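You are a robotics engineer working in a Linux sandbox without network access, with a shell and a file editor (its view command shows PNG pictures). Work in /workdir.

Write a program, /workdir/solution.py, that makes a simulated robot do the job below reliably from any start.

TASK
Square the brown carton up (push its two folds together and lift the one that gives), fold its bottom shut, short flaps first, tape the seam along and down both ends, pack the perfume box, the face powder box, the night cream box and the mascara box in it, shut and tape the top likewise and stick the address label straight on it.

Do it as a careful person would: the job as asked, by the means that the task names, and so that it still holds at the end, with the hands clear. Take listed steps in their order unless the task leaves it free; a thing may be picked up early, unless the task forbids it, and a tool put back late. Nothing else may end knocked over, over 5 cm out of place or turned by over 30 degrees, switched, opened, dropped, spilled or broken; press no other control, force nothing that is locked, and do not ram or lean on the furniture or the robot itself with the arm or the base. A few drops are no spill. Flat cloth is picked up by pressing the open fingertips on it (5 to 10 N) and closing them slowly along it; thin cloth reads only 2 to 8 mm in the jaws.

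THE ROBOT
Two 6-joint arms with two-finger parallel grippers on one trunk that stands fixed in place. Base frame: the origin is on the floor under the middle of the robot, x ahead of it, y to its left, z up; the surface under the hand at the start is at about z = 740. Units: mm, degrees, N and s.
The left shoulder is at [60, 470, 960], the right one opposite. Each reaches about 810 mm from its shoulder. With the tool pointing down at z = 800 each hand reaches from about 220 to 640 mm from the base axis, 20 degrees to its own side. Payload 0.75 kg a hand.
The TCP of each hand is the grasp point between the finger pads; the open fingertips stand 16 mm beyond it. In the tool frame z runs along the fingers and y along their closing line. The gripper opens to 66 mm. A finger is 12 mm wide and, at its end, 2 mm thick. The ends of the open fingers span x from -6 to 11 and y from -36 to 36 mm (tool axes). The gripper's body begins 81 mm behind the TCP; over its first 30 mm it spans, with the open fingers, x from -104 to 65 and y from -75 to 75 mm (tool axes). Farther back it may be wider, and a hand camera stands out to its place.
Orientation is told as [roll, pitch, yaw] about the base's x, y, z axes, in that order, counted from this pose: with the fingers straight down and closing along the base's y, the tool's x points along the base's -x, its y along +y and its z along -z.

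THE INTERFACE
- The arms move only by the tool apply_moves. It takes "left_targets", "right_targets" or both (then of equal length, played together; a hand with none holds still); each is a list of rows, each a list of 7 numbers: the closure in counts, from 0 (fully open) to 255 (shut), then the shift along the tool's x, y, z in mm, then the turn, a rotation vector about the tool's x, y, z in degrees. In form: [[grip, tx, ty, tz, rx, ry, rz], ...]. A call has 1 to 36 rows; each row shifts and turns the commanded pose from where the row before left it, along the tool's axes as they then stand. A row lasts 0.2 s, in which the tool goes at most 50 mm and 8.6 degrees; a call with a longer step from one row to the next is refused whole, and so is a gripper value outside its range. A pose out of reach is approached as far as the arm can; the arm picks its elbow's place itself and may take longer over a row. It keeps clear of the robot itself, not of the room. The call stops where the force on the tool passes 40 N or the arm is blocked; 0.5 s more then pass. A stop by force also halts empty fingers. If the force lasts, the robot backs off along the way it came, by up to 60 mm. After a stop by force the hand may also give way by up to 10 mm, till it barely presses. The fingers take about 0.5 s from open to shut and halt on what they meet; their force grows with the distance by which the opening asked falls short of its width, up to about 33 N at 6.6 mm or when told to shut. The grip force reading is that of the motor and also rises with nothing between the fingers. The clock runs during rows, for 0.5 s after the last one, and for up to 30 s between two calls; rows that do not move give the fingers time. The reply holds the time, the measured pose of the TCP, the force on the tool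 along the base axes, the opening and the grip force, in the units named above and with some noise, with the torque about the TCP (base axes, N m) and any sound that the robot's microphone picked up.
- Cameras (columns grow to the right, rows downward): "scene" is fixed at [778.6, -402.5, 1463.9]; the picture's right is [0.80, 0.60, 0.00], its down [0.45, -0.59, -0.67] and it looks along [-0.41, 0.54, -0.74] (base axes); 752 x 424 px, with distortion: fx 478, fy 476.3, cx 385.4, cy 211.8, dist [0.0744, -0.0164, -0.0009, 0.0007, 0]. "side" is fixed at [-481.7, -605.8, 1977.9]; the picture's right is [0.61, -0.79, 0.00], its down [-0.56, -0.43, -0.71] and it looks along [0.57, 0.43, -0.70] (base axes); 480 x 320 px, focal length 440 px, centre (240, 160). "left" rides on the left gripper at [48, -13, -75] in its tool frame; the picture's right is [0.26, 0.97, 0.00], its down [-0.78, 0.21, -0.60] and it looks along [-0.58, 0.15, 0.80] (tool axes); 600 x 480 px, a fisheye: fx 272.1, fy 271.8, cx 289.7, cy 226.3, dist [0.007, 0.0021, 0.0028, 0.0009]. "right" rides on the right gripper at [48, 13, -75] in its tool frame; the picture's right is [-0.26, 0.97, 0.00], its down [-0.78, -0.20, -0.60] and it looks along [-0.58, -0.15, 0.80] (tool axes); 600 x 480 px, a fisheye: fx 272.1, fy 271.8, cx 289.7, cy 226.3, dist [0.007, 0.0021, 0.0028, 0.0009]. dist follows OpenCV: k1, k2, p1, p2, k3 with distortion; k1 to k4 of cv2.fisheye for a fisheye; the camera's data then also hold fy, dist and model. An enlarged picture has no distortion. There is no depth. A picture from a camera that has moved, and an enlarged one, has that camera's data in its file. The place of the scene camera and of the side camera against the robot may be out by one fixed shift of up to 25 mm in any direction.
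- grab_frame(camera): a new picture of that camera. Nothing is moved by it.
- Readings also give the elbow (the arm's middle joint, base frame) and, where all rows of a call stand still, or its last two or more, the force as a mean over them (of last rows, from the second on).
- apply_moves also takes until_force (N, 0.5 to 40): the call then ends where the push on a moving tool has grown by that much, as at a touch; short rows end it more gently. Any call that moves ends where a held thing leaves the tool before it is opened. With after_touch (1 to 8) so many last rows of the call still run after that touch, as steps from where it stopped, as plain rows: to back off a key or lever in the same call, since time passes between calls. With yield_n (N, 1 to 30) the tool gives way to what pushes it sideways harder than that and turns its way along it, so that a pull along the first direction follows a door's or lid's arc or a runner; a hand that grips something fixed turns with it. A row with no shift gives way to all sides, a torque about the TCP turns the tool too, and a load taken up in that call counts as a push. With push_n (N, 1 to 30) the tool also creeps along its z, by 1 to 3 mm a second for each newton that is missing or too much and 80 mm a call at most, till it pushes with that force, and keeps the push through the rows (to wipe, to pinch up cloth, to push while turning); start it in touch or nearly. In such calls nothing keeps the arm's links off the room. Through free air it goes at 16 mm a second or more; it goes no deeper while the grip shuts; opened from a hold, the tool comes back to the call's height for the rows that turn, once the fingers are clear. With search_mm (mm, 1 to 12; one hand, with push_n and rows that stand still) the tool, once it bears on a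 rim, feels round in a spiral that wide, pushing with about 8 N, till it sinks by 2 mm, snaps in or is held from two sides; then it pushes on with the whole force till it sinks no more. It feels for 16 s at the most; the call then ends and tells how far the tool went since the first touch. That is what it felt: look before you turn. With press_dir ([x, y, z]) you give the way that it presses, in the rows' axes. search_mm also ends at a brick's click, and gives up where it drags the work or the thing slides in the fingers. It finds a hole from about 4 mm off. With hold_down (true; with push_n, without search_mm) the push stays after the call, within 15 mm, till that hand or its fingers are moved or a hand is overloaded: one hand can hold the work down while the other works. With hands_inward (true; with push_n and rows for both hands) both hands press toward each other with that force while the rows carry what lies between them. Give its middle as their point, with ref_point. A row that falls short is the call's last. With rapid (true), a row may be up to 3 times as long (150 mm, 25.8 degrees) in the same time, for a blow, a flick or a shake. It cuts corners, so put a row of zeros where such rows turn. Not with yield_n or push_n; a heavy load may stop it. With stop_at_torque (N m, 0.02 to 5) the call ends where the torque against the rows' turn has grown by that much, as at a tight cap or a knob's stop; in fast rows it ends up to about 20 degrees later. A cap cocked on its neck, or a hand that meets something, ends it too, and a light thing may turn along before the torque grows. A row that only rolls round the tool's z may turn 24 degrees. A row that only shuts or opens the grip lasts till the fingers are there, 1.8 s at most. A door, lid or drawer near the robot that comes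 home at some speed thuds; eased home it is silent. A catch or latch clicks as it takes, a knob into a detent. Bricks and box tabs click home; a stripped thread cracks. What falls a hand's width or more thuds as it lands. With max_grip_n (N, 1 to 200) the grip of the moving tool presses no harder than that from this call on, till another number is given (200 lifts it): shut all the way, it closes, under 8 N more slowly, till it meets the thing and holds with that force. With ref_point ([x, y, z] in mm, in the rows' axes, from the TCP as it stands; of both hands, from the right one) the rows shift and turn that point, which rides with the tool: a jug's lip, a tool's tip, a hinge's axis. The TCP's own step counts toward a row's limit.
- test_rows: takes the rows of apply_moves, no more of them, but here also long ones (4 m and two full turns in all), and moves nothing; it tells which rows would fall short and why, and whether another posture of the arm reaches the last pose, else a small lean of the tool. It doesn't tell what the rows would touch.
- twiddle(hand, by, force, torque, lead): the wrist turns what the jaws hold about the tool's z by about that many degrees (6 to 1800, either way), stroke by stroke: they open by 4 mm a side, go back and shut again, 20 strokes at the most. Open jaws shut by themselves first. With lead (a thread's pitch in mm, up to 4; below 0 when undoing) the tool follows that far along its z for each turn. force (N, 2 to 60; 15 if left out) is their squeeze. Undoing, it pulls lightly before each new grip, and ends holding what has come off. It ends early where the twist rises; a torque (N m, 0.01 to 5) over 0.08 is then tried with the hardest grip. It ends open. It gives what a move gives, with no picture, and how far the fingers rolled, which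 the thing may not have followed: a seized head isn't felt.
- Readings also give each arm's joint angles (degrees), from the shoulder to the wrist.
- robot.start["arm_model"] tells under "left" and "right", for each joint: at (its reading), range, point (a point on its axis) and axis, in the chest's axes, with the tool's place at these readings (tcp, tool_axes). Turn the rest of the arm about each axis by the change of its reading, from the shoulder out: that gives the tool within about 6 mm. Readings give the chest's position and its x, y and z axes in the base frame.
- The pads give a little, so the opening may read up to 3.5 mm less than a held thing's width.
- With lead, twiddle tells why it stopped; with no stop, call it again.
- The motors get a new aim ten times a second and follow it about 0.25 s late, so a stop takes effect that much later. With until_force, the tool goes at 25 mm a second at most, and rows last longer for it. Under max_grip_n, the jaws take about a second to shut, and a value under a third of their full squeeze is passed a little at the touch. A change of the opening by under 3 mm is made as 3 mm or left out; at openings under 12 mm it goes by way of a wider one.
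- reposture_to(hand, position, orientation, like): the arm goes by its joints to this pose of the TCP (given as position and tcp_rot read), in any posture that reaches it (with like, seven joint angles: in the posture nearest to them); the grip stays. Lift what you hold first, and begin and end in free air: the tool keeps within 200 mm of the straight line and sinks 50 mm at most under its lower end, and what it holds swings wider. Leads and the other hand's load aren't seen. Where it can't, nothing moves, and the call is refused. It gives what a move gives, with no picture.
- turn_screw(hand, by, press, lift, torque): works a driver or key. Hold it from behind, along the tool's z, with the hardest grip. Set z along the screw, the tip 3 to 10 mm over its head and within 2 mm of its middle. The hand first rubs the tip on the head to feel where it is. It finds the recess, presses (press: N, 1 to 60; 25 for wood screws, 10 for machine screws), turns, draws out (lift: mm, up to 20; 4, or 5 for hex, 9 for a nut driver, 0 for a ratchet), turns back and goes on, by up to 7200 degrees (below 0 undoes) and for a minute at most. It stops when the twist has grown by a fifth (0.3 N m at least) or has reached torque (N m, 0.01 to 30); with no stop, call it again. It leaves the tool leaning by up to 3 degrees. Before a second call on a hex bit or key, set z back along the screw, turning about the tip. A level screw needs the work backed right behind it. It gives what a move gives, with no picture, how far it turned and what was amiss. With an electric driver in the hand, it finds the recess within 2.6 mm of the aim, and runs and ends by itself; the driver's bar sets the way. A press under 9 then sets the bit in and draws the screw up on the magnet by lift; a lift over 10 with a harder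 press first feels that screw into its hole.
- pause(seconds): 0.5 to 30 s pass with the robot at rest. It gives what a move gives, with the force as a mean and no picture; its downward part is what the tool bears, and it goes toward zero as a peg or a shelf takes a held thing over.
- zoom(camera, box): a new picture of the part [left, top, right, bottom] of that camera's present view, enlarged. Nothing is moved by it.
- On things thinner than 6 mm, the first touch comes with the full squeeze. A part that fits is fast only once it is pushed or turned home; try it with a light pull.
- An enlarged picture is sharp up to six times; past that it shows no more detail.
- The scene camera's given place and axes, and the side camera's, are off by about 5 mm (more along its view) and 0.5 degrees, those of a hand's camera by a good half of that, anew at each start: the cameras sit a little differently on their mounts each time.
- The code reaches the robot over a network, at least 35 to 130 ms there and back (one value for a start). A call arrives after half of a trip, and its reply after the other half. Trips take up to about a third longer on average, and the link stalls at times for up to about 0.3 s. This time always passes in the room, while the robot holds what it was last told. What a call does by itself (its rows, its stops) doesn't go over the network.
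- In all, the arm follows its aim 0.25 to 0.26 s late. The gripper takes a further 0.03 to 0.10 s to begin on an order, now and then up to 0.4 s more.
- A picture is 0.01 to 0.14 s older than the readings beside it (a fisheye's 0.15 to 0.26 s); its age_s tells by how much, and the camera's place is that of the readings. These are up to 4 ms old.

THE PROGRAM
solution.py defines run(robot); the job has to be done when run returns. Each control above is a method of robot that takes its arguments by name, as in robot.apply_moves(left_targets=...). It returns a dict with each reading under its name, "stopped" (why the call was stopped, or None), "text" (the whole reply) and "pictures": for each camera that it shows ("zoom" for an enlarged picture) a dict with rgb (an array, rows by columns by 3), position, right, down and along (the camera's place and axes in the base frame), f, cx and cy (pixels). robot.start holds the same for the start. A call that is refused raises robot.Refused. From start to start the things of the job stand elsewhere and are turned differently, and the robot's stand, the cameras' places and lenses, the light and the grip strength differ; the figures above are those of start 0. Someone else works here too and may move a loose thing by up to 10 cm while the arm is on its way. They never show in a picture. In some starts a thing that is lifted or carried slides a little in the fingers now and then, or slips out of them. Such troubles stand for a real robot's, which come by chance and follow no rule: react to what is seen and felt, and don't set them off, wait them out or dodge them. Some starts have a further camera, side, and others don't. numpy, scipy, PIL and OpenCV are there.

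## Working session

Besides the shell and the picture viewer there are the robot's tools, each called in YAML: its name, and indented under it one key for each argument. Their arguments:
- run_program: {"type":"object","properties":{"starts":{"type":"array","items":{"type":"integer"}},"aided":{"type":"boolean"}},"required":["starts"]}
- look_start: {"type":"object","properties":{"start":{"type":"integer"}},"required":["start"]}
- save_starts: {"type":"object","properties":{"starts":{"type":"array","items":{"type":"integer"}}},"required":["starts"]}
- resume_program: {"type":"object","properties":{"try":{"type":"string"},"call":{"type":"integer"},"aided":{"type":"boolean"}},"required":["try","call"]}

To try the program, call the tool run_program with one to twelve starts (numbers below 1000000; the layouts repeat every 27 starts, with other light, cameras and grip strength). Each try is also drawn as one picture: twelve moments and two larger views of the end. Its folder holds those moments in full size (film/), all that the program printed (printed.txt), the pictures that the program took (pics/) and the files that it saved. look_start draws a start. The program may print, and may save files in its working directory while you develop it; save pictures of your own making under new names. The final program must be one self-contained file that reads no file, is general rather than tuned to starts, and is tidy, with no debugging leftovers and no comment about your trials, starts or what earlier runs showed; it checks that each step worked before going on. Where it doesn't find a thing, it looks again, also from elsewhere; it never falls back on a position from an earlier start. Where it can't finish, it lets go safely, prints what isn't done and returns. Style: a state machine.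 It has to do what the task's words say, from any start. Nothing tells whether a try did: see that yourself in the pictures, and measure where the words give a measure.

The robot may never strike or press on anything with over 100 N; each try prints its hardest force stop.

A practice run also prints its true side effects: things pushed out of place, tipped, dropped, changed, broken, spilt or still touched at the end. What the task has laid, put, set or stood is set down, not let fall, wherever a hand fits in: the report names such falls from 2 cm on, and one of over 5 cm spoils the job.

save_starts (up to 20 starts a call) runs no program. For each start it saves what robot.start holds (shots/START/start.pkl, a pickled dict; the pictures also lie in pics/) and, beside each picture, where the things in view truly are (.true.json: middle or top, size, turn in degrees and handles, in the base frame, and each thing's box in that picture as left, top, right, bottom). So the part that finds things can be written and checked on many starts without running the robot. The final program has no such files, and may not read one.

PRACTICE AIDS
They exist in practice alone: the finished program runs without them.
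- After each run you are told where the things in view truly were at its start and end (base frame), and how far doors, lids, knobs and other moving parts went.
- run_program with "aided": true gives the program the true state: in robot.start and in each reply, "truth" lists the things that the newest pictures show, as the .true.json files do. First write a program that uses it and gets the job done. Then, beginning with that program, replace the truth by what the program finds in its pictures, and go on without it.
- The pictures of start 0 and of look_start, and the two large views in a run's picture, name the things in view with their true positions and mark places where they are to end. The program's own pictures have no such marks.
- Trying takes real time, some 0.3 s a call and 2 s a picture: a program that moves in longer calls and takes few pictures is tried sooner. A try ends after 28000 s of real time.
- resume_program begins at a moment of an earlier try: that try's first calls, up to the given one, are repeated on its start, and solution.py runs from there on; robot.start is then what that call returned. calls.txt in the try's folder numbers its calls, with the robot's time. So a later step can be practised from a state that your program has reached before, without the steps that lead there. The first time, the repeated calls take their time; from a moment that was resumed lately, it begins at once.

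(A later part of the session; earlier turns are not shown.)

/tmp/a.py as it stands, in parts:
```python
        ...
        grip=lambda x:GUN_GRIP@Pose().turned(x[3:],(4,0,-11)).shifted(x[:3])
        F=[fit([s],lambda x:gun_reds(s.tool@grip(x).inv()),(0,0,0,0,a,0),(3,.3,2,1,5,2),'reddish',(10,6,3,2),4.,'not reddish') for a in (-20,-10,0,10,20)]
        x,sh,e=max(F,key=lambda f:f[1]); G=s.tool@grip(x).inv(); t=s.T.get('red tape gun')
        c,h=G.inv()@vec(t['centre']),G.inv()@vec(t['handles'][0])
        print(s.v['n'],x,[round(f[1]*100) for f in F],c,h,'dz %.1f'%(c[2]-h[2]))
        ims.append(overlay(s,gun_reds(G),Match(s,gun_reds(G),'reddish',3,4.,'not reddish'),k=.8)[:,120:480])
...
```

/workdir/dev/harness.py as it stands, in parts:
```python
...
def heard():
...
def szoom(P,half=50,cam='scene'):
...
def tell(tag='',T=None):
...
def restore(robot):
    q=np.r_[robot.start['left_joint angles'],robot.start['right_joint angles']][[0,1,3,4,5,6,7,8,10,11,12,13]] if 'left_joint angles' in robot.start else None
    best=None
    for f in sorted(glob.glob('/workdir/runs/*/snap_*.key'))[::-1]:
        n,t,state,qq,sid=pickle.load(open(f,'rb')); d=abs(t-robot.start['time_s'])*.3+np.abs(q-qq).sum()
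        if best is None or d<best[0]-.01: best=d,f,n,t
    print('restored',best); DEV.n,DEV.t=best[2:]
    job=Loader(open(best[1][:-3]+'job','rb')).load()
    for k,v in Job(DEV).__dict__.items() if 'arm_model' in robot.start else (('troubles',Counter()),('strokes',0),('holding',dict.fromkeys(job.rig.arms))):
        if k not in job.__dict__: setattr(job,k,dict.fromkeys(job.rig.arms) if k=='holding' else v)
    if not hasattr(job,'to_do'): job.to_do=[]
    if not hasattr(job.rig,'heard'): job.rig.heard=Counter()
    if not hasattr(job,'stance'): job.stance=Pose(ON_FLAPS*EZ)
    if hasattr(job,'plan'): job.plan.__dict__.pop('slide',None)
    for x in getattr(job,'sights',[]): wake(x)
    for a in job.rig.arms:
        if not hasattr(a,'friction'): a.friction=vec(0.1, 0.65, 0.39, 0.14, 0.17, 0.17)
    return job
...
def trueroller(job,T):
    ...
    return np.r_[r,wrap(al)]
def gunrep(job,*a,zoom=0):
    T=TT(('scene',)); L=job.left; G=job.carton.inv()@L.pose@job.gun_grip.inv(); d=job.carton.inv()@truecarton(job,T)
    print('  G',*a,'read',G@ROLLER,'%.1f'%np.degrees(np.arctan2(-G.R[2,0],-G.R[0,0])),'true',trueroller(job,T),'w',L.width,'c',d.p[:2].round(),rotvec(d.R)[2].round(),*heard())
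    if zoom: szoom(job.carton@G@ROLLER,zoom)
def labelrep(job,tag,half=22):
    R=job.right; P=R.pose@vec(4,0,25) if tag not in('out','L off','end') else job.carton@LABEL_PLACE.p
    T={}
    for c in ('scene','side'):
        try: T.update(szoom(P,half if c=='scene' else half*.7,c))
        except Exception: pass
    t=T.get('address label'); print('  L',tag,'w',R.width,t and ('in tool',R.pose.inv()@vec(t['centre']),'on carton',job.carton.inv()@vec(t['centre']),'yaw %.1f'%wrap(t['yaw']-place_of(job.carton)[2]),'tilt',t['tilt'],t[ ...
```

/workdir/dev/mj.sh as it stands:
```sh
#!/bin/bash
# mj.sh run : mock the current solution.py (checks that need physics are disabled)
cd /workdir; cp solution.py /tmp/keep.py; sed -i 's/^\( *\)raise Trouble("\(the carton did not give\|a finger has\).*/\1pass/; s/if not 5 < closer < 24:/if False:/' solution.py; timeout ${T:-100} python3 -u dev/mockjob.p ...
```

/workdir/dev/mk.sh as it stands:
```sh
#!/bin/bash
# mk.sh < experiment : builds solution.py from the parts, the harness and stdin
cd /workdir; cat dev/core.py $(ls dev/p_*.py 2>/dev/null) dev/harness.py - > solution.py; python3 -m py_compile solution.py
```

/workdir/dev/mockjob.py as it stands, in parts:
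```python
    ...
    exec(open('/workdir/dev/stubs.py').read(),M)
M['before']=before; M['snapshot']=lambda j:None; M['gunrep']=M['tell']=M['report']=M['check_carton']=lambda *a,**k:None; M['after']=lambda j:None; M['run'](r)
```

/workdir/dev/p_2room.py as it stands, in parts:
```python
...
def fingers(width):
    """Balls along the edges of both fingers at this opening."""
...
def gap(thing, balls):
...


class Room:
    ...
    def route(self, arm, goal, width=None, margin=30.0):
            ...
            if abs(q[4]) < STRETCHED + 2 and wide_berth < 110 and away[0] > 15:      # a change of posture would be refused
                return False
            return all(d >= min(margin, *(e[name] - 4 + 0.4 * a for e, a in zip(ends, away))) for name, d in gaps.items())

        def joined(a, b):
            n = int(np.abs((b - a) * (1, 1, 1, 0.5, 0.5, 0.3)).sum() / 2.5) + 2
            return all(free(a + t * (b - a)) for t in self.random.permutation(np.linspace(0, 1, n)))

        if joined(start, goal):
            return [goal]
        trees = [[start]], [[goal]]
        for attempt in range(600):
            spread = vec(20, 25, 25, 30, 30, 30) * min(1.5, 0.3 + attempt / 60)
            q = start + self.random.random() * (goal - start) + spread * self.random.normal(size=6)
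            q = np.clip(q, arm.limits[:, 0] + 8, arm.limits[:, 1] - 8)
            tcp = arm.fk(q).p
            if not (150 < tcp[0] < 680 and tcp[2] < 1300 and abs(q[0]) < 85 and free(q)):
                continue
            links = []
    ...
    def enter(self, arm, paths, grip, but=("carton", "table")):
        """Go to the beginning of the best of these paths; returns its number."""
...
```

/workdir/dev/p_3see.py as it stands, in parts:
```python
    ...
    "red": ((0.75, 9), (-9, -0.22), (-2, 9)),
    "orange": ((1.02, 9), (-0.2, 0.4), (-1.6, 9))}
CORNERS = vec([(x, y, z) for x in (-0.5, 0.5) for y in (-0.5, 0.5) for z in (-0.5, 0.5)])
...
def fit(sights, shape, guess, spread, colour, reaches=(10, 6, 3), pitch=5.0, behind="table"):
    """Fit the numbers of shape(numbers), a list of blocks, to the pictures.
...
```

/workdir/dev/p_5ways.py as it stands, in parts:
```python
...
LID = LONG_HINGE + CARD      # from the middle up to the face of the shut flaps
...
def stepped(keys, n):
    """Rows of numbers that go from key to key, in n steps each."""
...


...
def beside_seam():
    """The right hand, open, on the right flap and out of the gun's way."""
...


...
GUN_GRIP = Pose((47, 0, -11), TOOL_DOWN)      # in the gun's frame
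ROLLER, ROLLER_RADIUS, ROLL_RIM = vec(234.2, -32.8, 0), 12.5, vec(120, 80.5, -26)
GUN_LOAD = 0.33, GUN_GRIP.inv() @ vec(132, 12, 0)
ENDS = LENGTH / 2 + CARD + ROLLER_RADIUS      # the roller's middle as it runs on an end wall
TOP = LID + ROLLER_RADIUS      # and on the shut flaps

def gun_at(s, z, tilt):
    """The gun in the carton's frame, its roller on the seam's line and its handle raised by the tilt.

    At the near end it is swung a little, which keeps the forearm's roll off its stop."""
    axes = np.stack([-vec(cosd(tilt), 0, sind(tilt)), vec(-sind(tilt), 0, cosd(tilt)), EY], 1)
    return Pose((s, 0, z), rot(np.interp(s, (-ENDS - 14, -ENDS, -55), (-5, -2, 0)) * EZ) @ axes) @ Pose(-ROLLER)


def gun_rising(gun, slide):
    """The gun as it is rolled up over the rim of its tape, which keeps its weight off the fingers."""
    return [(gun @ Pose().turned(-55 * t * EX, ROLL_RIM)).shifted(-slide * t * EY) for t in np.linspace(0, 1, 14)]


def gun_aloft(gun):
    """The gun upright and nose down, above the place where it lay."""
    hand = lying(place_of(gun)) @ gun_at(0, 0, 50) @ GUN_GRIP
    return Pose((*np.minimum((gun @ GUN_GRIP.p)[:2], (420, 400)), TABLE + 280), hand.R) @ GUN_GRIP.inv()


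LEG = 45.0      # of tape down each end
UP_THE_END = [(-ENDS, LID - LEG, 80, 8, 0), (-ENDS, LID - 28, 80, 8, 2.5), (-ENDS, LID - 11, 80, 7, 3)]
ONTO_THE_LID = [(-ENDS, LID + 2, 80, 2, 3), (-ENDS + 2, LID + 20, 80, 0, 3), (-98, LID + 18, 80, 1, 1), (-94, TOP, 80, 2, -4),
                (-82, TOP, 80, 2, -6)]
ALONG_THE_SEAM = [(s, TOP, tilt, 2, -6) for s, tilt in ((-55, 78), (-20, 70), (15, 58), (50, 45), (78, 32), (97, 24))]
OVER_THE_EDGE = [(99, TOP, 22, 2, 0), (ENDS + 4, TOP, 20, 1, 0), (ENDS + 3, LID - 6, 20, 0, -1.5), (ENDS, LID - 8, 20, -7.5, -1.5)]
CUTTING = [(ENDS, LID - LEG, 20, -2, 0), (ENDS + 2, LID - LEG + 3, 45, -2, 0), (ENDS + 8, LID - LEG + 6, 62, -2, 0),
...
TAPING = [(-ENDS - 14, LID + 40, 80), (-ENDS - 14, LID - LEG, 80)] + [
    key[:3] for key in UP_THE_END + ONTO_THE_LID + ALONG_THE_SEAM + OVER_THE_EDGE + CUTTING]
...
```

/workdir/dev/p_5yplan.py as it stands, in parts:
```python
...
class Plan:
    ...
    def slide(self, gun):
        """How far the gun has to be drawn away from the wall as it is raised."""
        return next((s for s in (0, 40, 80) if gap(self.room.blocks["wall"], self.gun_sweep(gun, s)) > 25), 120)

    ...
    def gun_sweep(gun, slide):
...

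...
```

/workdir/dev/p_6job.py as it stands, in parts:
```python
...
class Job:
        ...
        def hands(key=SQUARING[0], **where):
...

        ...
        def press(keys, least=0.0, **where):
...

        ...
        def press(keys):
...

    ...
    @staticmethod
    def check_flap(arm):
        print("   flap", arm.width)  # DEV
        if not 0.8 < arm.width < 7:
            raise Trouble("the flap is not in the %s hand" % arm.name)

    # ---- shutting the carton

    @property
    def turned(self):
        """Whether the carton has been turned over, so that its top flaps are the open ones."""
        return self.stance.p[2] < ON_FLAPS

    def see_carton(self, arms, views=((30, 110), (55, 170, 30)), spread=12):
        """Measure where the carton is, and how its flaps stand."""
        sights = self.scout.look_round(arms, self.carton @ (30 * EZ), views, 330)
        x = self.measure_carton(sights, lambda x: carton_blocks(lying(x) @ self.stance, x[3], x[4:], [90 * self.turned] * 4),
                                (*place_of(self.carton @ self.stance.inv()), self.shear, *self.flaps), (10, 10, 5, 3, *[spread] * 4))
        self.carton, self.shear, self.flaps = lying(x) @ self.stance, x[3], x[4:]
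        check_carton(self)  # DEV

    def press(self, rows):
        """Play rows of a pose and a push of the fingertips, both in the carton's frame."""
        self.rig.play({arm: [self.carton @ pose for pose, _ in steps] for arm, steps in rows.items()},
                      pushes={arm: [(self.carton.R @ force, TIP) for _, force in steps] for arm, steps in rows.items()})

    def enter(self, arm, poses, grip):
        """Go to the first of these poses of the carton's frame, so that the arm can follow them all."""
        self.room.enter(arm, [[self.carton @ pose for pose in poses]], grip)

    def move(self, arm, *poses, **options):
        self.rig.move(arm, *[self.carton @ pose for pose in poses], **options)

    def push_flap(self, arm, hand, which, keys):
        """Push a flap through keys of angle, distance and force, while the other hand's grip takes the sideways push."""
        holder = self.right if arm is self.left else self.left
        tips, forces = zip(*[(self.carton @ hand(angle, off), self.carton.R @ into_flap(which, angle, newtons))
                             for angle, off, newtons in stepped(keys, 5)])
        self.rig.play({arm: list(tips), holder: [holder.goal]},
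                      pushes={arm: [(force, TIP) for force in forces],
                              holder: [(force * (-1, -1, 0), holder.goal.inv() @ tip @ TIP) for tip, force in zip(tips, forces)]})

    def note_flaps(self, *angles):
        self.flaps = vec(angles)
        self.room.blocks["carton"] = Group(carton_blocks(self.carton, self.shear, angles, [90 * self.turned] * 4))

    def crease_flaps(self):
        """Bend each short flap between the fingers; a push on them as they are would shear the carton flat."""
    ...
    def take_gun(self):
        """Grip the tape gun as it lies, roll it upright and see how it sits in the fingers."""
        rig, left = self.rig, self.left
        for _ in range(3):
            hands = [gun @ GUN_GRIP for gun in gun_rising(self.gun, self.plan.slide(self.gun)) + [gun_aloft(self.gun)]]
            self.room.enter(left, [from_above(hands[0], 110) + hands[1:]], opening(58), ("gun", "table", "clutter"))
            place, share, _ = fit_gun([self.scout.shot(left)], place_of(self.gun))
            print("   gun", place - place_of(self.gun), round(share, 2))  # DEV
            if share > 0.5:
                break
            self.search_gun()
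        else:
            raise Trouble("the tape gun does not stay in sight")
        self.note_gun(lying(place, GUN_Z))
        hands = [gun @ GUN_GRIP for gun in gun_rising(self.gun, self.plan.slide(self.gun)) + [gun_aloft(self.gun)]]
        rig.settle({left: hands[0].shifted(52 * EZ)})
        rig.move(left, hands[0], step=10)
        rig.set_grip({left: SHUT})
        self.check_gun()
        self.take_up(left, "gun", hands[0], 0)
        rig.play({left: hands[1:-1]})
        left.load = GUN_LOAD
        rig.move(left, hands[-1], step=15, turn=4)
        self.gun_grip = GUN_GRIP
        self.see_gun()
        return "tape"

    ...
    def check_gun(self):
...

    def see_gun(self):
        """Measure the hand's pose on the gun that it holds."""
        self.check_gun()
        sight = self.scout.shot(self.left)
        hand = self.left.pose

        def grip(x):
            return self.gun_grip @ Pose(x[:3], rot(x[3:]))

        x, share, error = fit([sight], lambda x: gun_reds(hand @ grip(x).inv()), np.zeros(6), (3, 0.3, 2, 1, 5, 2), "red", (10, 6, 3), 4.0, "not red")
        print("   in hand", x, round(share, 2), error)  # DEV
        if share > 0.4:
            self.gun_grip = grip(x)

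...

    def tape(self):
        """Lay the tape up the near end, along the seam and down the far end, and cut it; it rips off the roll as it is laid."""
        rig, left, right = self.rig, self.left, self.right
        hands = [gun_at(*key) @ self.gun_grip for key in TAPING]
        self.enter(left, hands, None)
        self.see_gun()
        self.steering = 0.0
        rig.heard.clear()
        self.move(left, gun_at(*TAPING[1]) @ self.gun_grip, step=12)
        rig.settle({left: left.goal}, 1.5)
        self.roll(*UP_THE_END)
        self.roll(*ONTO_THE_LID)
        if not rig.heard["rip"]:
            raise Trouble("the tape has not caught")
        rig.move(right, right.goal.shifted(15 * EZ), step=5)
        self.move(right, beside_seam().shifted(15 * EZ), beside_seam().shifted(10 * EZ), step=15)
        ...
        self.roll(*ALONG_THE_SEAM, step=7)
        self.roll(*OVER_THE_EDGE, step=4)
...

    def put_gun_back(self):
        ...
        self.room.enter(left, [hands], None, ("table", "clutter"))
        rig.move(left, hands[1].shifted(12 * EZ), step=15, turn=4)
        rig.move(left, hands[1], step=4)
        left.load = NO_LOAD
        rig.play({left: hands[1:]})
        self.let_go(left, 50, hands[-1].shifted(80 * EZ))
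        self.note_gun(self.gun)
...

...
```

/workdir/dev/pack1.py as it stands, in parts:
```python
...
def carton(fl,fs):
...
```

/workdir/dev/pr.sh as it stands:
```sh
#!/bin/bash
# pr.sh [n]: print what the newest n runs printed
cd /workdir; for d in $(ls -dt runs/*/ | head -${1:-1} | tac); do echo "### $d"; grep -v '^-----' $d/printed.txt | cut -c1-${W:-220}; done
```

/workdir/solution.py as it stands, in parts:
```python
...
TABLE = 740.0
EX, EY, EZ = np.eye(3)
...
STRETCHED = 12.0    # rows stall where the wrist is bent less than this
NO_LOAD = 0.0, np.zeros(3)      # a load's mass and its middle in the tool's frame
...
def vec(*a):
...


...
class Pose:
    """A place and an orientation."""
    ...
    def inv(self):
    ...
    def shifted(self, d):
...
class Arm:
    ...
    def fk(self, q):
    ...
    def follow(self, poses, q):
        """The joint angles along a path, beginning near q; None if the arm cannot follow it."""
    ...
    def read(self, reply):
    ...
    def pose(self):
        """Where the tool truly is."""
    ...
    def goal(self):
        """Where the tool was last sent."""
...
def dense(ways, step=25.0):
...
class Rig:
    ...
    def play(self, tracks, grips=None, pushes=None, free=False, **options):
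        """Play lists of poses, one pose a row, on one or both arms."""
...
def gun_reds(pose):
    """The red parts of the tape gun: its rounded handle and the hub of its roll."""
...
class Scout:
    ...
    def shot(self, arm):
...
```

View /workdir/v/a.png

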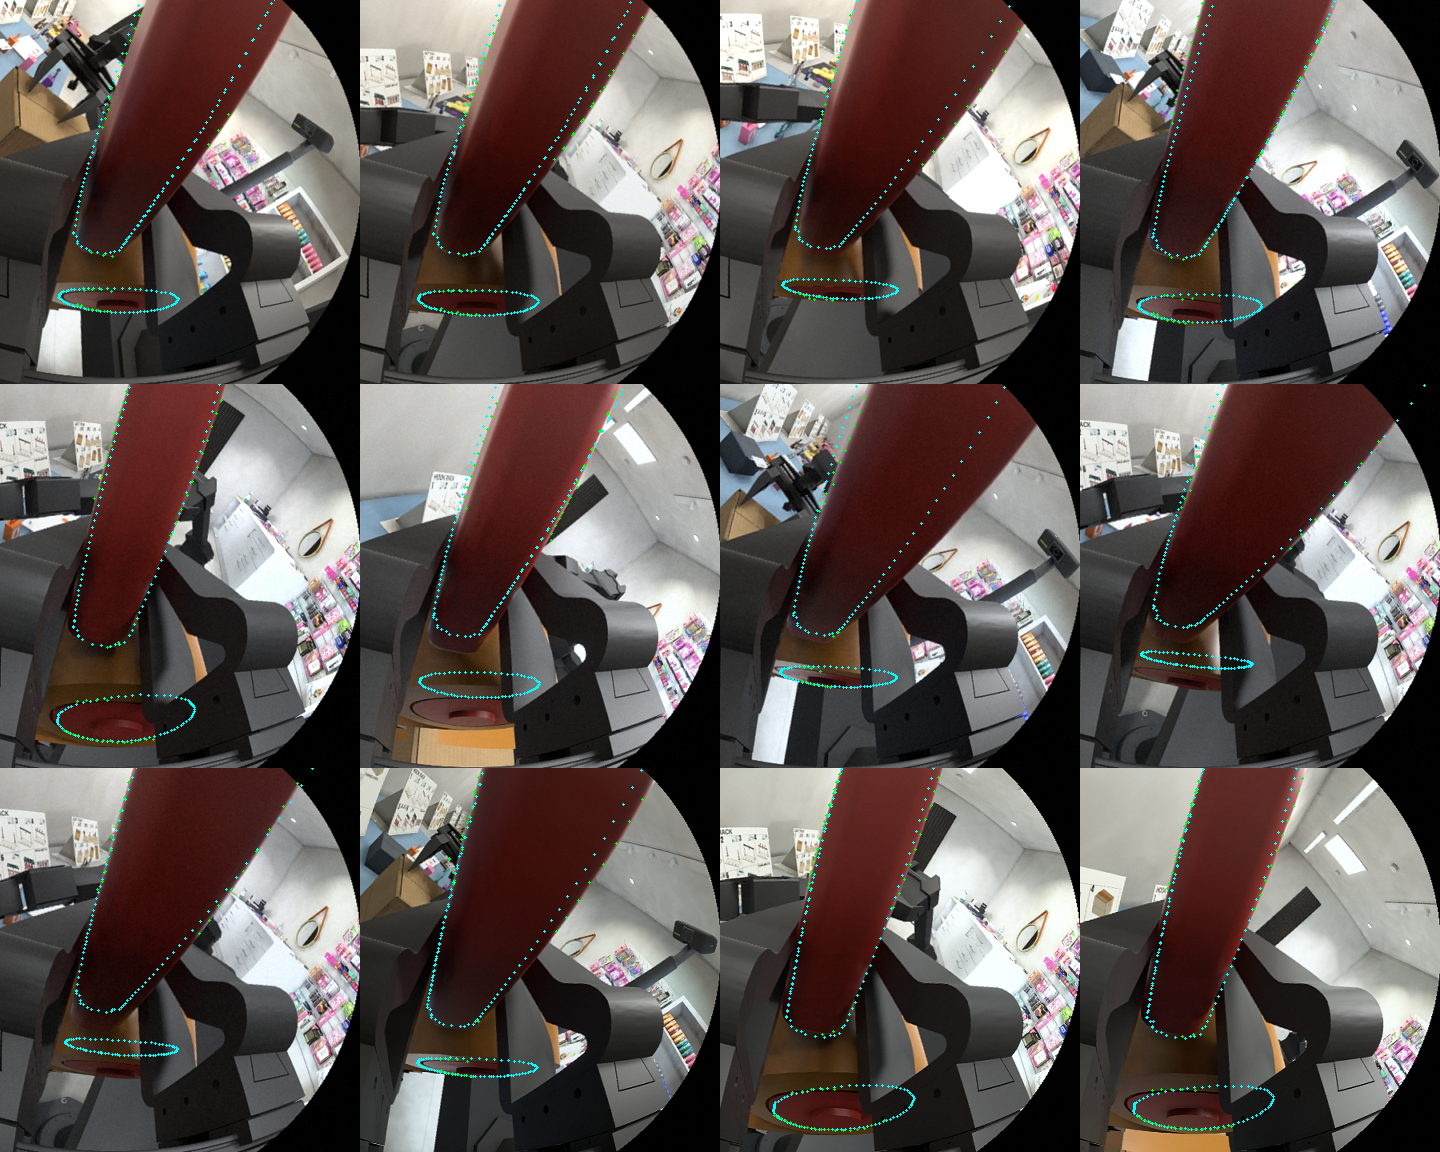

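```bash
cd /workdir; sed -i 's/(0,0,0,0,a,0),(3,.3,2,1,5,2)/(0,0,z,0,a,0),(4,1,4,1.5,6,3)/; s/for a in (-20,-10,0,10,20)/for a in (-18,-9,0,9) for z in (-5,0,5,10)/; s/\[round(f\[1\]\*100) for f in F\]/sorted([(round(f[1]*100),round(f[0][4])) for f in F])[::-1][:12:2]/' /tmp/a.py; python3 /tmp/a.py
```

```text
411 [ -0.2  -0.3   3.4  -0.1 -11.4  -1.9] [(92, -11), (92, -12), (90, -11), (87, -11), (84, -13), (49, -7)] [88.7  8.3 -2.8] [ -4.4 -11.1  -1.9] dz -0.9
420 [  0.2  -0.3   3.   -0.  -10.8  -1.7] [(90, -11), (89, -11), (87, -11), (81, -12), (55, -19), (48, -4)] [93.6 10.3 -1.6] [ 0.3 -8.2 -2.2] dz 0.6
448 [  0.3  -0.    4.5  -0.1 -16.4  -0.1] [(88, -16), (84, -16), (80, -17), (43, -12), (36, -2), (23, 9)] [95.7 10.5 -2.3] [ 2.6 -9.1 -1.2] dz -1.0
560 [-0.4  0.6  5.7  0.4 -8.9  2.6] [(90, -9), (88, -9), (86, -7), (85, -8), (70, -5), (65, -18)] [99.9 19.8  3.1] [6.2 6.8 1.1] dz 2.0
572 [-0.5  0.2  1.1 -0.   7.7  0.6] [(93, 8), (89, 7), (80, 9), (60, 4), (52, -1), (50, -6)] [92.4 16.9  6. ] [-1.5  0.9  8.4] dz -2.4
637 [ 0.6 -0.3  5.   0.  -0.2 -2.2] [(94, 1), (94, 0), (94, 0), (94, 0), (94, 0), (94, -1)] [96.7 18.7  6.1] [3.  2.3 7. ] dz -0.9
1028 [  0.5  -0.3   4.5  -0.1 -16.1  -2.9] [(87, -16), (85, -16), (82, -17), (54, -14), (26, -2), (16, -1)] [100.6  22.1   4.1] [6.5 4.3 7.4] dz -3.3
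1037 [  0.2  -0.4   5.   -0.  -16.2  -2.2] [(84, -16), (84, -16), (84, -17), (45, -11), (34, -3), (20, 0)] [94.2 18.2  4.1] [1.  1.1 6.4] dz -2.3
1065 [ -0.1   0.1   6.2  -0.2 -13.8   0.2] [(91, -14), (90, -14), (53, -20), (49, -10), (37, -8), (29, 9)] [95.5 19.2  3.3] [2.6 1.2 5.6] dz -2.3
465 [ -0.4   0.    4.   -0.  -15.2   0.3] [(90, -15), (89, -15), (76, -16), (53, -13), (45, -9), (36, 9)] [94.8 15.2  1.9] [ 1.9 -2.3  2.9] dz -1.0
475 [-0.8  0.3  1.   0.1  7.5  0.7] [(89, 7), (83, 7), (76, 9), (62, -1), (49, -7), (41, -20)] [92.1 12.3  3.5] [-2.  -2.7  4.5] dz -1.0
541 [-0.3  0.2  1.8  0.3  6.4  0.8] [(85, 7), (82, 8), (81, 5), (74, 9), (61, -7), (47, -6)] [92.1 10.4  2. ] [-2.4 -2.7  2.5] dz -0.6
876 [ -0.2   0.1   3.1   0.2 -14.   -0. ] [(93, -14), (92, -14), (91, -13), (58, -16), (49, -11), (41, 9)] [94.3 15.9  1.9] [-0.  -2.2  2.5] dz -0.6
893 [ -0.5  -0.    2.6  -0.  -13.7  -0.3] [(91, -13), (91, -14), (90, -14), (50, -11), (48, -20), (36, -2)] [94.5 14.1  0.9] [ 1.3 -3.4  2. ] dz -1.1
959 [  0.7  -0.6   1.4   0.  -11.3  -3.5] [(92, -11), (92, -12), (91, -12), (83, -13), (53, -13), (42, -3)] [94.4 14.2  2.4] [ 0.8 -4.9  4.1] dz -1.8
```

```bash
cd /workdir; python3 - <<'P'
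p='dev/p_3see.py'; s=open(p).read()
s=s.replace('''    "orange":''','''    "reddish": ((0.42, 9), (-9, -0.09), (-3, 9)),
    "orange":''')
open(p,'w').write(s)

p='dev/p_5ways.py'; s=open(p).read()
s=s.replace('''def gun_at(s, z, tilt):''','''def slipped(x):
    """The hand's pose on the gun after that has shifted and turned in the fingers."""
    return GUN_GRIP @ Pose().turned(x[3:], (4, 0, -11)).shifted(x[:3])


def gun_at(s, z, tilt):''')
s=s.replace("turned(-55 * t * EX, ROLL_RIM)).shifted(-slide * t * EY) for t in np.linspace(0, 1, 14)]","turned(-80 * t * EX, ROLL_RIM)).shifted(-slide * t * EY) for t in np.linspace(0, 1, 19)]")
s=s.replace("(420, 400)), TABLE + 280)","(400, 350)), TABLE + 370)")
s=s.replace("UP_THE_END = [(-ENDS, LID - LEG, 80, 8, 0), (-ENDS, LID - 28, 80, 8, 2.5), (-ENDS, LID - 11, 80, 7, 3)]",
"UP_THE_END = [(-ENDS, LID - depth, 80, 7, up) for depth, up in ((LEG, 0), (LEG, 0), (28, 2.5), (11, 3))]")
s=s.replace("(ENDS, LID - 8, 20, -7.5, -1.5)]","(ENDS, LID - 8, 20, -7, -1.5)]")
open(p,'w').write(s)

p='dev/p_5yplan.py'; s=open(p).read()
s=s.replace("for s in (0, 40, 80) if gap(self.room.blocks[\"wall\"], self.gun_sweep(gun, s)) > 25), 120)","for s in range(60, 220, 20) if gap(self.room.blocks[\"wall\"], self.gun_sweep(gun, s)) > 20), 220)")
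open(p,'w').write(s)

p='dev/p_2room.py'; s=open(p).read()
s=s.replace('''        if joined(start, goal):
            return [goal]
''','''        if len(self.carried[arm]):      # a straight line tilts the load least
            line = arm.follow(dense([arm.fk(start), arm.fk(goal)], 20), start)
            if line is not None and np.abs(line[-1] - goal).max() < 5 and np.abs(line[:, 4]).min() > STRETCHED and all(map(free, line)):
                return [*line[4:-2:4], goal]
        if joined(start, goal):
            return [goal]
''')
open(p,'w').write(s)

p='dev/p_6job.py'; s=open(p).read()
s=s.replace('''        rig.play({left: hands[1:-1]})
        left.load = GUN_LOAD
        rig.move(left, hands[-1], step=15, turn=4)
        self.gun_grip = GUN_GRIP
''','''        rig.play({left: hands[1:13]})
        left.load = GUN_LOAD
        rig.move(left, *hands[13:], step=18, turn=5)
        self.slip = np.zeros(6)
''')
a=s.index('    def see_gun('); b=s.index('    def tape(')
s=s[:a]+'''    @property
    def gun_grip(self):
        """The hand's pose on the gun; making up for all of its cocking would pry the fingers open."""
        return slipped(np.r_[self.slip[:5], np.clip(self.slip[5], -4, 4)])

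    def see_gun(self):
        """Measure how the gun sits in the fingers."""
        self.check_gun()
        sight, hand, best = self.scout.shot(self.left), self.left.pose, (0.5, self.slip)
        for turn, shift in product((0, -8, 8, -16, 16), (0, 4, -4)):
            x, share, _ = fit([sight], lambda x: gun_reds(hand @ slipped(x).inv()), self.slip * (1, 0, 1, 0, 1, 1) + (0, 0, shift, 0, turn, 0),
                              (3, 0.7, 3, 1.2, 6, 4), "reddish", (10, 6, 3, 2), 4.0, "not reddish")
            if share > best[0]:
                best = share, x
            if share > 0.82:
                break
        self.slip = best[1]; self.share = best[0]

    def roll(self, *keys, step=5.0):
        """Take the gun's roller through these keys, keeping it on the seam; returns where it has got to."""
        left = self.left
        for *place, along, up in keys:
            self.move(left, gun_at(*place).shifted(self.steering * EY) @ self.gun_grip, step=step, turn=3,
                      push=(self.carton.R @ (along, 0, up), self.gun_grip.inv() @ ROLLER))
            self.see_gun()
            reached = self.carton.inv() @ left.pose @ slipped(self.slip).inv() @ ROLLER
            strayed = self.carton.R.T @ (left.pose @ self.gun_grip.inv() @ ROLLER - left.goal @ self.gun_grip.inv() @ ROLLER)
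            self.steering = np.clip(0.4 * self.steering - 0.6 * strayed[1], -8, 8)
            gunrep(self, vec(*place, along, up).round())  # DEV
        return reached

'''+s[b:]
s=s.replace('''        rig.move(left, hands[1].shifted(12 * EZ), step=15, turn=4)
        rig.move(left, hands[1], step=4)
        left.load = NO_LOAD
        rig.play({left: hands[1:]})
''','''        rig.move(left, hands[1].shifted(10 * EZ), *hands[2:8], step=18, turn=5)
        left.load = NO_LOAD
        rig.play({left: hands[8:]})
''')
open(p,'w').write(s)

p='dev/harness.py'; s=open(p).read()
a=s.index('def gunrep('); b=s.index('def labelrep(')
s=s[:a]+'''def I(v): return '('+' '.join('%d'%round(x) for x in np.ravel(v))+')'
def gunrep(job,key,zoom=0):
    T=dict(getattr(DEV,'last',{})); L=job.left; G=job.carton.inv()@L.pose@slipped(job.slip).inv(); t=trueroller(job,T)
    F=vec(key[3],0,key[4])-job.carton.R.T@(L.pose@job.gun_grip.inv()@ROLLER-L.goal@job.gun_grip.inv()@ROLLER)/(5.5 if key[2]>50 else 3.2,3,2.5 if key[2]>50 else 4.5)
    print('  G',I(key),'seen',I([*(G@ROLLER),np.degrees(np.arctan2(-G.R[2,0],-G.R[0,0]))]),'true',t is not None and I(t),'F %.1f %.1f'%(F[0],F[2]),'w',L.width,'slip',I(job.slip[[0,2,4,5]]),round(job.share*100),*heard())
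    if zoom: szoom(job.carton@G@ROLLER,zoom)
'''+s[b:]
s=s.replace("""    if not hasattr(job,'to_do')""","""    job.__dict__.pop('gun_grip',None)
    if not hasattr(job,'to_do')""")
open(p,'w').write(s)
P
dev/rp.sh 106_start22; dev/rp.sh 106_start18
cat > dev/exp1.txt <<'E'
END='put_gun_back'
def looks(j):
    szoom(j.carton@vec(0,0,40),62)
def stroke(j,keys):
    L=j.left
    for s,y,z,F in keys:
        j.move(L,gun_at(s,z,60).shifted(y*EY)@j.gun_grip,step=4,turn=3,push=(j.carton.R@(2*(F>0),0,-F),j.gun_grip.inv()@ROLLER)); j.see_gun(); gunrep(j,vec(s,z,60,2,-F))
def after(j):
    global END
    if j.troubles.total()>0: END=j.state
    tell()
    if j.state=='tape': print('slip',j.slip,j.share)
    if j.state=='put_gun_back':
        looks(j); R=j.right; L=j.left; rig=j.rig
        print('SECOND PASS')
        j.move(R, beside_seam().shifted(15 * EZ), step=15)
        j.press({R: [(beside_seam().shifted(up * EZ), -n * EZ) for up, n in stepped([(10, 0), (0, 0), (0, 18)], 3)]})
        j.enter(L,[gun_at(*k)@j.gun_grip for k in TAPING],None); j.see_gun(); j.steering=0
        j.move(L, gun_at(*TAPING[1]) @ j.gun_grip, step=12)
        j.roll(*UP_THE_END); j.roll(*ONTO_THE_LID)
        stroke(j,[(-60,0,TOP,6)]+[(s,(s+60)*.14,TOP,6) for s in range(-40,90,20)]); looks(j)
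        stroke(j,[(85,20,TOP+80,0)]); looks(j)
E
dev/mk.sh < dev/exp1.txt; cp solution.py /tmp/exp.py; (echo "END='tip_over'"; cat dev/std.txt) | dev/mk.sh;  T=500 dev/mj.sh 073_start22 | grep -A12 take_gun | cut -c1-150; cp /tmp/exp.py solution.py
```

```text
find_things ['86']; clear ['89']; take_gun ['1012']; tape ['1029']; clear ['104']; back_off ['1056']; tape ['1060']; back_off ['1087']; clear ['123']; clear ['150']; clear ['170']; clear ['191']; drag ['194']; drag ['210']; drag ['227']; drag ['245']; drag ['263']; square ['276']; back_off ['288']; drag ['295']; drag ['313']; drag ['331']; square ['344']; stand_up ['372']; crease_flaps ['412']; fold_short_flaps ['453']; fold_long_flaps ['503']; take_gun ['544']; tape ['561']; put_gun_back ['633']; tip_over ['644']; set_upright ['678']; pack ['732']; pack ['773']; pack ['810']; pack ['846']; pack ['871']; crease_flaps ['874']; fold_short_flaps ['911']; fold_long_flaps ['960']; 
find_things ['89']; clear ['92']; clear ['109']; clear ['130']; clear ['150']; clear ['169']; drag ['172']; drag ['189']; square ['202']; stand_up ['229']; crease_flaps ['265']; fold_short_flaps ['305']; fold_long_flaps ['353']; take_gun ['395']; tape ['412']; back_off ['439']; tape ['443']; back_off ['470']; 
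```

```bash
cd /workdir; (echo "END='tip_over'"; cat dev/std.txt) | dev/mk.sh;  T=500 dev/mj.sh 073_start22 | grep -v "^   \(carton\|flap\|box\|stroke\|tongs\|enter\)" | tail -22 | cut -c1-150
```

```text
   best [490.  375.  -12.4] [169. 119.  16.  19.  14.] perfume box
== clear (call 62, 87 s)
== clear (call 77, 108 s)
   best [595.  375.  -10.1] [287.  21.  24.  25.  29.] gun
== clear (call 95, 135 s)
== drag (call 96, 136 s)
== drag (call 110, 166 s)
drag: no room for the left hand
== back_off (call 120, 188 s)
== drag (call 121, 188 s)
drag: no room for the left hand
== back_off (call 130, 205 s)
== drag (call 131, 206 s)
drag: no room for the left hand
== back_off (call 140, 223 s)
== drag (call 141, 223 s)
drag: no room for the left hand
== back_off (call 150, 240 s)
== give_up (call 151, 241 s)
== finish (call 152, 241 s)
== end at done (call 153, 242 s) 8 to do
------------------------------------------------------------------------------------------------------------------------------------------------------
```

```bash
cd /workdir; dev/mk.sh < dev/exp1.txt; sed -i "s/M\['after'\]=lambda j:None;/M['szoom']=lambda *a:None; M['after']=M['after'] if os.environ.get('AFTER') else lambda j:None;/" dev/mockjob.py; AFTER=1 T=500 dev/mj.sh 073_start6 | grep -A22 take_gun | cut -c1-150
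```

```text
== take_gun (call 309, 613 s)
   enter left 0 [  2.  18. 105.   0.  58.   8.] [-14.   2. 118.  86.  97. 100.] 11
   gun [0. 0. 0.] 1
slip [0. 0. 0. 0. 0. 0.] 1
== tape (call 321, 632 s)
   enter left 0 [ 57.  -7. 122. 154.  28.  34.] [ 13.  29.  88. 110.  56.  85.] 26
   heard Counter({'rip': 61, 'snap': 61})
SECOND PASS
   enter left 0 [ 57.  -7. 122. 154.  28.  34.] [ 13.  29.  88. 110.  56.  85.] 26
== end at put_gun_back (call 481, 768 s) 7 to do
------------------------------------------------------------------------------------------------------------------------------------------------------
```

resume_program:
  try: "106_start22"
  call: 544
  aided: true

```text
start 22: the program ran to its end; ended at 1205 s after 175 calls; force stops 0; side effects: pc carton back bottom is still touched; pc gun is still touched; picture: runs/107_start22/film.png
truly, at the start (base frame, mm): perfume box middle [343.0, 409.0, 757.0], turned -82.0 degrees; brown carton inside top [465.0, 205.0, 813.0], turned -90.0 degrees; face powder box middle [443.0, -122.0, 752.0], turned -146.0 degrees; night cream box middle [466.0, 399.0, 758.0], turned -39.0 degrees; mascara box middle [336.0, -88.0, 751.0], turned 108.0 degrees; address label middle [542.0, -140.0, 815.0], turned -110.0 degrees; brown carton back bottom flap middle [422.0, 66.0, 751.0], turned to 0.0 degrees (shut 90.0, open 0.0); brown carton right bottom flap middle [426.0, 35.0, 744.0], turned to -0.0 degrees (shut 90.0, open 0.0); brown carton left bottom flap middle [427.0, 236.0, 748.0], turned to 0.0 degrees (shut 90.0, open 0.0); brown carton left wall middle [505.0, 235.0, 748.0], turned to 2.0 degrees (shut 90.0, open 0.0); brown carton front bottom flap middle [423.0, 205.0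, 742.0], turned to 0.0 degrees (shut 90.0, open 0.0); brown carton right wall middle [503.0, 35.0, 744.0], turned to 2.0 degrees (shut 90.0, open 0.0); brown carton back wall middle [504.0, 65.0, 751.0], turned to 178.0 degrees (shut 90.0, open 0.0); brown carton left top flap middle [582.0, 235.0, 748.0], turned to 0.0 degrees (shut 90.0, open 0.0); brown carton front top flap middle [586.0, 204.0, 742.0], turned to 0.0 degrees (shut 90.0, open 0.0); red tape gun middle [445.0, 544.0, 769.0], turned 5.0 degrees
truly, at the end (base frame, mm): brown carton middle [348.0, 174.0, 856.0], turned -157.0 degrees; perfume box middle [380.0, 348.0, 757.0], turned -71.0 degrees; brown carton inside top [376.0, 108.0, 896.0], turned -157.0 degrees; face powder box middle [562.0, 409.0, 752.0], turned -6.0 degrees; night cream box middle [459.0, 391.0, 758.0], turned -25.0 degrees; mascara box middle [326.0, 611.0, 751.0], turned -146.0 degrees; address label middle [542.0, -140.0, 815.0], turned -110.0 degrees; brown carton back bottom flap middle [390.0, 75.0, 902.0], turned to 90.2 degrees (shut 90.0, open 0.0); brown carton back wall middle [405.0, 42.0, 856.0], turned to 90.1 degrees (shut 90.0, open 0.0); red tape gun middle [472.0, 170.0, 1138.0], turned -157.0 degrees; brown carton left bottom flap middle [437.0, 134.0, 898.0], turned to 89.9 degrees (shut 90.0, open 0.0); brown carton right bottom flap middle [315.0, 82.0, 898.0], turned to 89.9 degrees (shut 90.0, open 0.0); brown carton front bottom flap middle [362.0, 141.0, 902.0], turned to 90.2 degrees (shut 90.0, open 0.0); brown carton left wall middle [470.0, 148.0, 856.0], turned to 89.9 degrees (shut 90.0, open 0.0); brown carton back top flap middle [405.0, 42.0, 775.0], turned to 0.2 degrees (shut 90.0,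 open 0.0); brown carton right wall middle [283.0, 67.0, 856.0], turned to 89.9 degrees (shut 90.0, open 0.0)
truly, parts that move: brown carton back bottom flap turns from 90 (shut) to 0 (open) degrees: 0 at the start, -1.7 to 90.3 on the way, 90.2 at the end; brown carton right bottom flap turns from 90 (shut) to 0 (open) degrees: -0 at the start, -0.3 to 91.5 on the way, 89.9 at the end; brown carton left bottom flap turns from 90 (shut) to 0 (open) degrees: 0 at the start, 0 to 90 on the way, 89.9 at the end; brown carton left wall turns from 90 (shut) to 0 (open) degrees: 2 at the start, 2 to 135 on the way, 89.9 at the end; brown carton front bottom flap turns from 90 (shut) to 0 (open) degrees: 0 at the start, -1.5 to 90.4 on the way, 90.2 at the end; brown carton right wall turns from 90 (shut) to 0 (open) degrees: 2 at the start, 2 to 135 on the way, 89.9 at the end; brown carton back wall turns from 90 (shut) to 0 (open) degrees: 178 at the start, 45 to 178 on the way, 90.1 at the end; brown carton left top flap turns from 90 (shut) to 0 (open) degrees: 0 at the start, 0 to 0.1 on the way, 0.1 at the end
2 60) true (37 22 60 60) F 1.8 -5.9 w 19.1 slip (4 7 5 2) 88
  G (60 62 60 2 -6) seen (62 18 62 60) true (60 21 60 60) F 1.6 -5.9 w 19.1 slip (5 7 5 2) 88
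  G (80 62 60 2 -6) seen (82 21 63 60) true (79 27 60 60) F 1.5 -6.0 w 19.5 slip (4 7 5 2) 89
  G (85 142 60 2 0) seen (91 22 137 62) true (89 24 134 62) F 2.1 1.3 w 19.1 slip (4 7 5 0) 90 snap
== end at put_gun_back (call 719, 1205 s) 7 to do
------------------------------------------------------------------------------------------------------------------------------------------------------------------------------------------------------------------------------------------------------------------------------------------------------------------------------------------------------------------------------------------------------------------------------------------------------------------------------------------------------------------------------------------------------------------------------------------------------------------------------------------------------------------------------------------------------------------------------------------------------------------------------------------------------------------------------------------------------------------------------------------------------------------------------------------------------------------------------------------------------------------------------------------------------------------------------------------------------------------------------------------------------------------------------------------------------------------------------------------------------------------------------------------------------------------------------------------------------------------------------------------------------------------------------------------------------------------------------------------------------------------------------------------------------------------------------------------------------------------------------------------------------------------------------------------------------------------------------------------------------------------------------------------------------------------------------------------------------------------------------------------------------------------------------------------------------------------------------------------------------------------------------------------------------------------------------------------------------------------------------------------------------------------------------------
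```

```bash
cd /workdir; W=150 dev/pr.sh
```

```text
### runs/107_start22/
restored (np.float64(0.6331688653129746), '/workdir/runs/106_start22/snap_544.key', 544, 1010.2)
== take_gun (call 544, 1010 s)
   enter left 0 [ -8.  10. 116.   0.  54.  -5.] [-14.   3. 116.  85.  99. 100.] 6
   gun [ 1.9 -0.6  0.6] 0.98
  T  [376. 107. 856.] hd 23.4 up -1.00 bb=90 bt=0 bw=90 fb=90 lb=90 lt=0 lw=90 rb=90 rt=0 rw=90
slip [ 0.1 -0.1  2.  -0.1 -9.9 -3.4] 0.8461538461538461
== tape (call 561, 1034 s)
   enter left 0 [ 58. -11. 120. 119.  18.  71.] [ 13.  28.  83.  93.  58. 101.] 44
  G (-116 5 80 7 0) seen (-118 -5 5 78) true (-120 -2 4 77) F 4.7 0.5 w 20.5 slip (0 4 -9 4) 89
  G (-116 5 80 7 0) seen (-116 -6 4 78) true (-119 1 3 77) F 4.8 0.5 w 21.8 slip (0 5 -11 7) 87 rip
  G (-116 22 80 7 2) seen (-117 1 25 78) true (-119 5 23 78) F 4.3 0.9 w 22.1 slip (0 4 -10 9) 84 rip
  G (-116 39 80 7 3) seen (-117 1 42 78) true (-120 4 41 77) F 4.2 1.7 w 22.1 slip (0 4 -10 9) 84 rip
  G (-116 52 80 2 3) seen (-115 -5 60 79) true (-109 -2 56 81) F 1.4 -0.2 w 19.8 slip (0 6 -11 5) 87 rip
  G (-114 70 80 0 3) seen (-109 -1 75 81) true (-103 4 71 83) F -0.3 1.1 w 19.5 slip (-1 6 -11 3) 88
  G (-98 68 80 1 1) seen (-92 2 68 81) true (-88 6 63 82) F 0.1 1.1 w 19.5 slip (-1 6 -11 3) 88
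  G (-94 62 80 2 -4) seen (-84 1 65 82) true (-79 5 61 84) F 0.4 -4.8 w 19.5 slip (-1 6 -11 2) 86 rip
  G (-82 62 80 2 -6) seen (-76 3 65 81) true (-73 6 60 83) F 1.3 -6.8 w 19.5 slip (-1 6 -10 2) 89
  G (-55 62 78 2 -6) seen (-48 4 65 79) true (-46 9 60 80) F 0.9 -6.8 w 19.5 slip (-1 6 -8 1) 89 rip
  G (-20 62 70 2 -6) seen (-16 8 65 70) true (-16 11 61 71) F 1.2 -6.8 w 19.5 slip (-1 5 -6 2) 91 rip, rip
  G (15 62 58 2 -6) seen (18 8 64 57) true (16 13 60 58) F 1.2 -6.3 w 19.8 slip (-1 5 -4 2) 94 rip, rip
  G (50 62 45 2 -6) seen (51 6 63 44) true (46 11 61 44) F 0.8 -5.7 w 20.1 slip (-1 5 -3 3) 92 rip
  G (78 62 32 2 -6) seen (79 4 63 31) true (74 7 60 31) F 0.5 -5.1 w 20.5 slip (-1 5 -2 5) 91 rip, rip
  G (97 62 24 2 -6) seen (98 0 62 23) true (93 4 59 24) F 0.6 -5.0 w 20.8 slip (-1 5 -2 6) 91 rip
  G (99 62 22 2 0) seen (116 6 53 26) true (114 11 46 28) F -1.7 0.4 w 19.1 slip (-1 6 -1 1) 94
  G (120 62 20 1 0) seen (126 -1 57 22) true (121 3 54 23) F -0.6 0.9 w 19.1 slip (0 5 -1 1) 94
  G (120 44 20 0 -2) seen (124 0 36 21) true (120 3 31 23) F -1.3 -0.2 w 19.1 slip (0 5 -1 1) 94
  G (116 42 20 -7 -2) seen (116 2 28 23) true (114 5 21 25) F -5.3 -0.8 w 20.5 slip (0 5 1 -2) 92 rip
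  G (116 32 20 -7 -2) seen (116 0 16 22) true (114 2 9 24) F -5.6 -0.2 w 21.1 slip (0 5 1 -5) 93 rip
  G (116 25 20 -7 -2) seen (117 -2 11 24) true (114 1 6 25) F -5.6 -0.7 w 21.8 slip (1 5 0 -7) 93 rip
  G (116 5 20 -2 0) seen (118 -2 -3 23) true (113 2 -4 23) F -0.6 -0.6 w 21.8 slip (1 5 1 -8) 87
  G (118 8 45 -2 0) seen (117 -1 -3 47) true (114 3 -5 47) F 1.9 0.7 w 21.8 slip (2 5 1 -8) 93
  G (124 11 62 -2 0) seen (124 -3 3 63) true (122 2 2 64) F 0.3 1.2 w 21.8 slip (2 5 0 -8) 91
  G (156 19 62 0 0) seen (170 -1 14 66) true (165 4 12 66) F -0.1 0.5 w 21.4 slip (2 5 -1 -8) 94
   heard Counter({'rip': 17, 'heard': 14})
  T  [376. 107. 856.] hd 23.4 up -1.00 bb=90 bt=0 bw=90 fb=90 lb=90 lt=0 lw=90 rb=90 rt=0 rw=90 snap
SECOND PASS
   enter left 0 [ 59.  -9. 124. 151.  27.  40.] [ 14.  28.  89. 108.  57.  90.] 43
  G (-116 5 80 7 0) seen (-119 -6 3 77) true (-120 -1 2 77) F 4.9 1.1 w 19.8 slip (2 4 3 4) 86 rip
  G (-116 5 80 7 0) seen (-115 -7 3 79) true (-119 0 2 78) F 5.3 0.5 w 21.1 slip (3 4 1 6) 83
  G (-116 22 80 7 2) seen (-115 -4 25 78) true (-120 0 23 77) F 4.4 0.6 w 21.4 slip (3 4 1 8) 83 rip
  G (-116 39 80 7 3) seen (-116 -1 42 78) true (-117 5 41 78) F 4.3 1.4 w 21.8 slip (4 4 0 8) 88 rip
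  G (-116 52 80 2 3) seen (-114 -3 61 79) true (-108 4 58 82) F 1.2 -0.7 w 19.5 slip (4 6 -1 4) 80
  G (-114 70 80 0 3) seen (-109 0 75 81) true (-102 7 72 84) F 0.0 0.9 w 19.1 slip (4 6 -1 2) 87
  G (-98 68 80 1 1) seen (-91 1 68 81) true (-85 6 65 83) F 0.1 0.9 w 19.1 slip (4 7 -1 2) 90
  G (-94 62 80 2 -4) seen (-84 -1 64 82) true (-81 4 60 83) F 0.4 -4.6 w 19.1 slip (4 6 -1 2) 90 rip
  G (-82 62 80 2 -6) seen (-75 0 64 81) true (-70 5 61 83) F 0.6 -6.7 w 19.1 slip (4 7 -1 2) 90
  G (-60 62 60 2 -6) seen (-57 6 65 60) true (-58 10 61 61) F 1.3 -6.8 w 19.1 slip (4 7 2 2) 90 rip
  G (-40 62 60 2 -6) seen (-38 9 64 59) true (-39 11 60 60) F 1.8 -6.5 w 19.1 slip (4 6 3 2) 94 rip
  G (-20 62 60 2 -6) seen (-17 10 63 60) true (-20 14 60 60) F 1.6 -6.2 w 19.1 slip (4 7 4 2) 94 rip
  G (0 62 60 2 -6) seen (2 13 62 60) true (-2 16 60 60) F 1.6 -6.0 w 19.1 slip (4 7 5 2) 90 rip
  G (20 62 60 2 -6) seen (20 14 62 59) true (18 18 60 60) F 1.9 -5.7 w 19.1 slip (4 7 5 2) 90 rip
  G (40 62 60 2 -6) seen (41 17 62 60) true (37 22 60 60) F 1.8 -5.9 w 19.1 slip (4 7 5 2) 88
  G (60 62 60 2 -6) seen (62 18 62 60) true (60 21 60 60) F 1.6 -5.9 w 19.1 slip (5 7 5 2) 88
  G (80 62 60 2 -6) seen (82 21 63 60) true (79 27 60 60) F 1.5 -6.0 w 19.5 slip (4 7 5 2) 89
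  G (85 142 60 2 0) seen (91 22 137 62) true (89 24 134 62) F 2.1 1.3 w 19.1 slip (4 7 5 0) 90 snap
== end at put_gun_back (call 719, 1205 s) 7 to do
```

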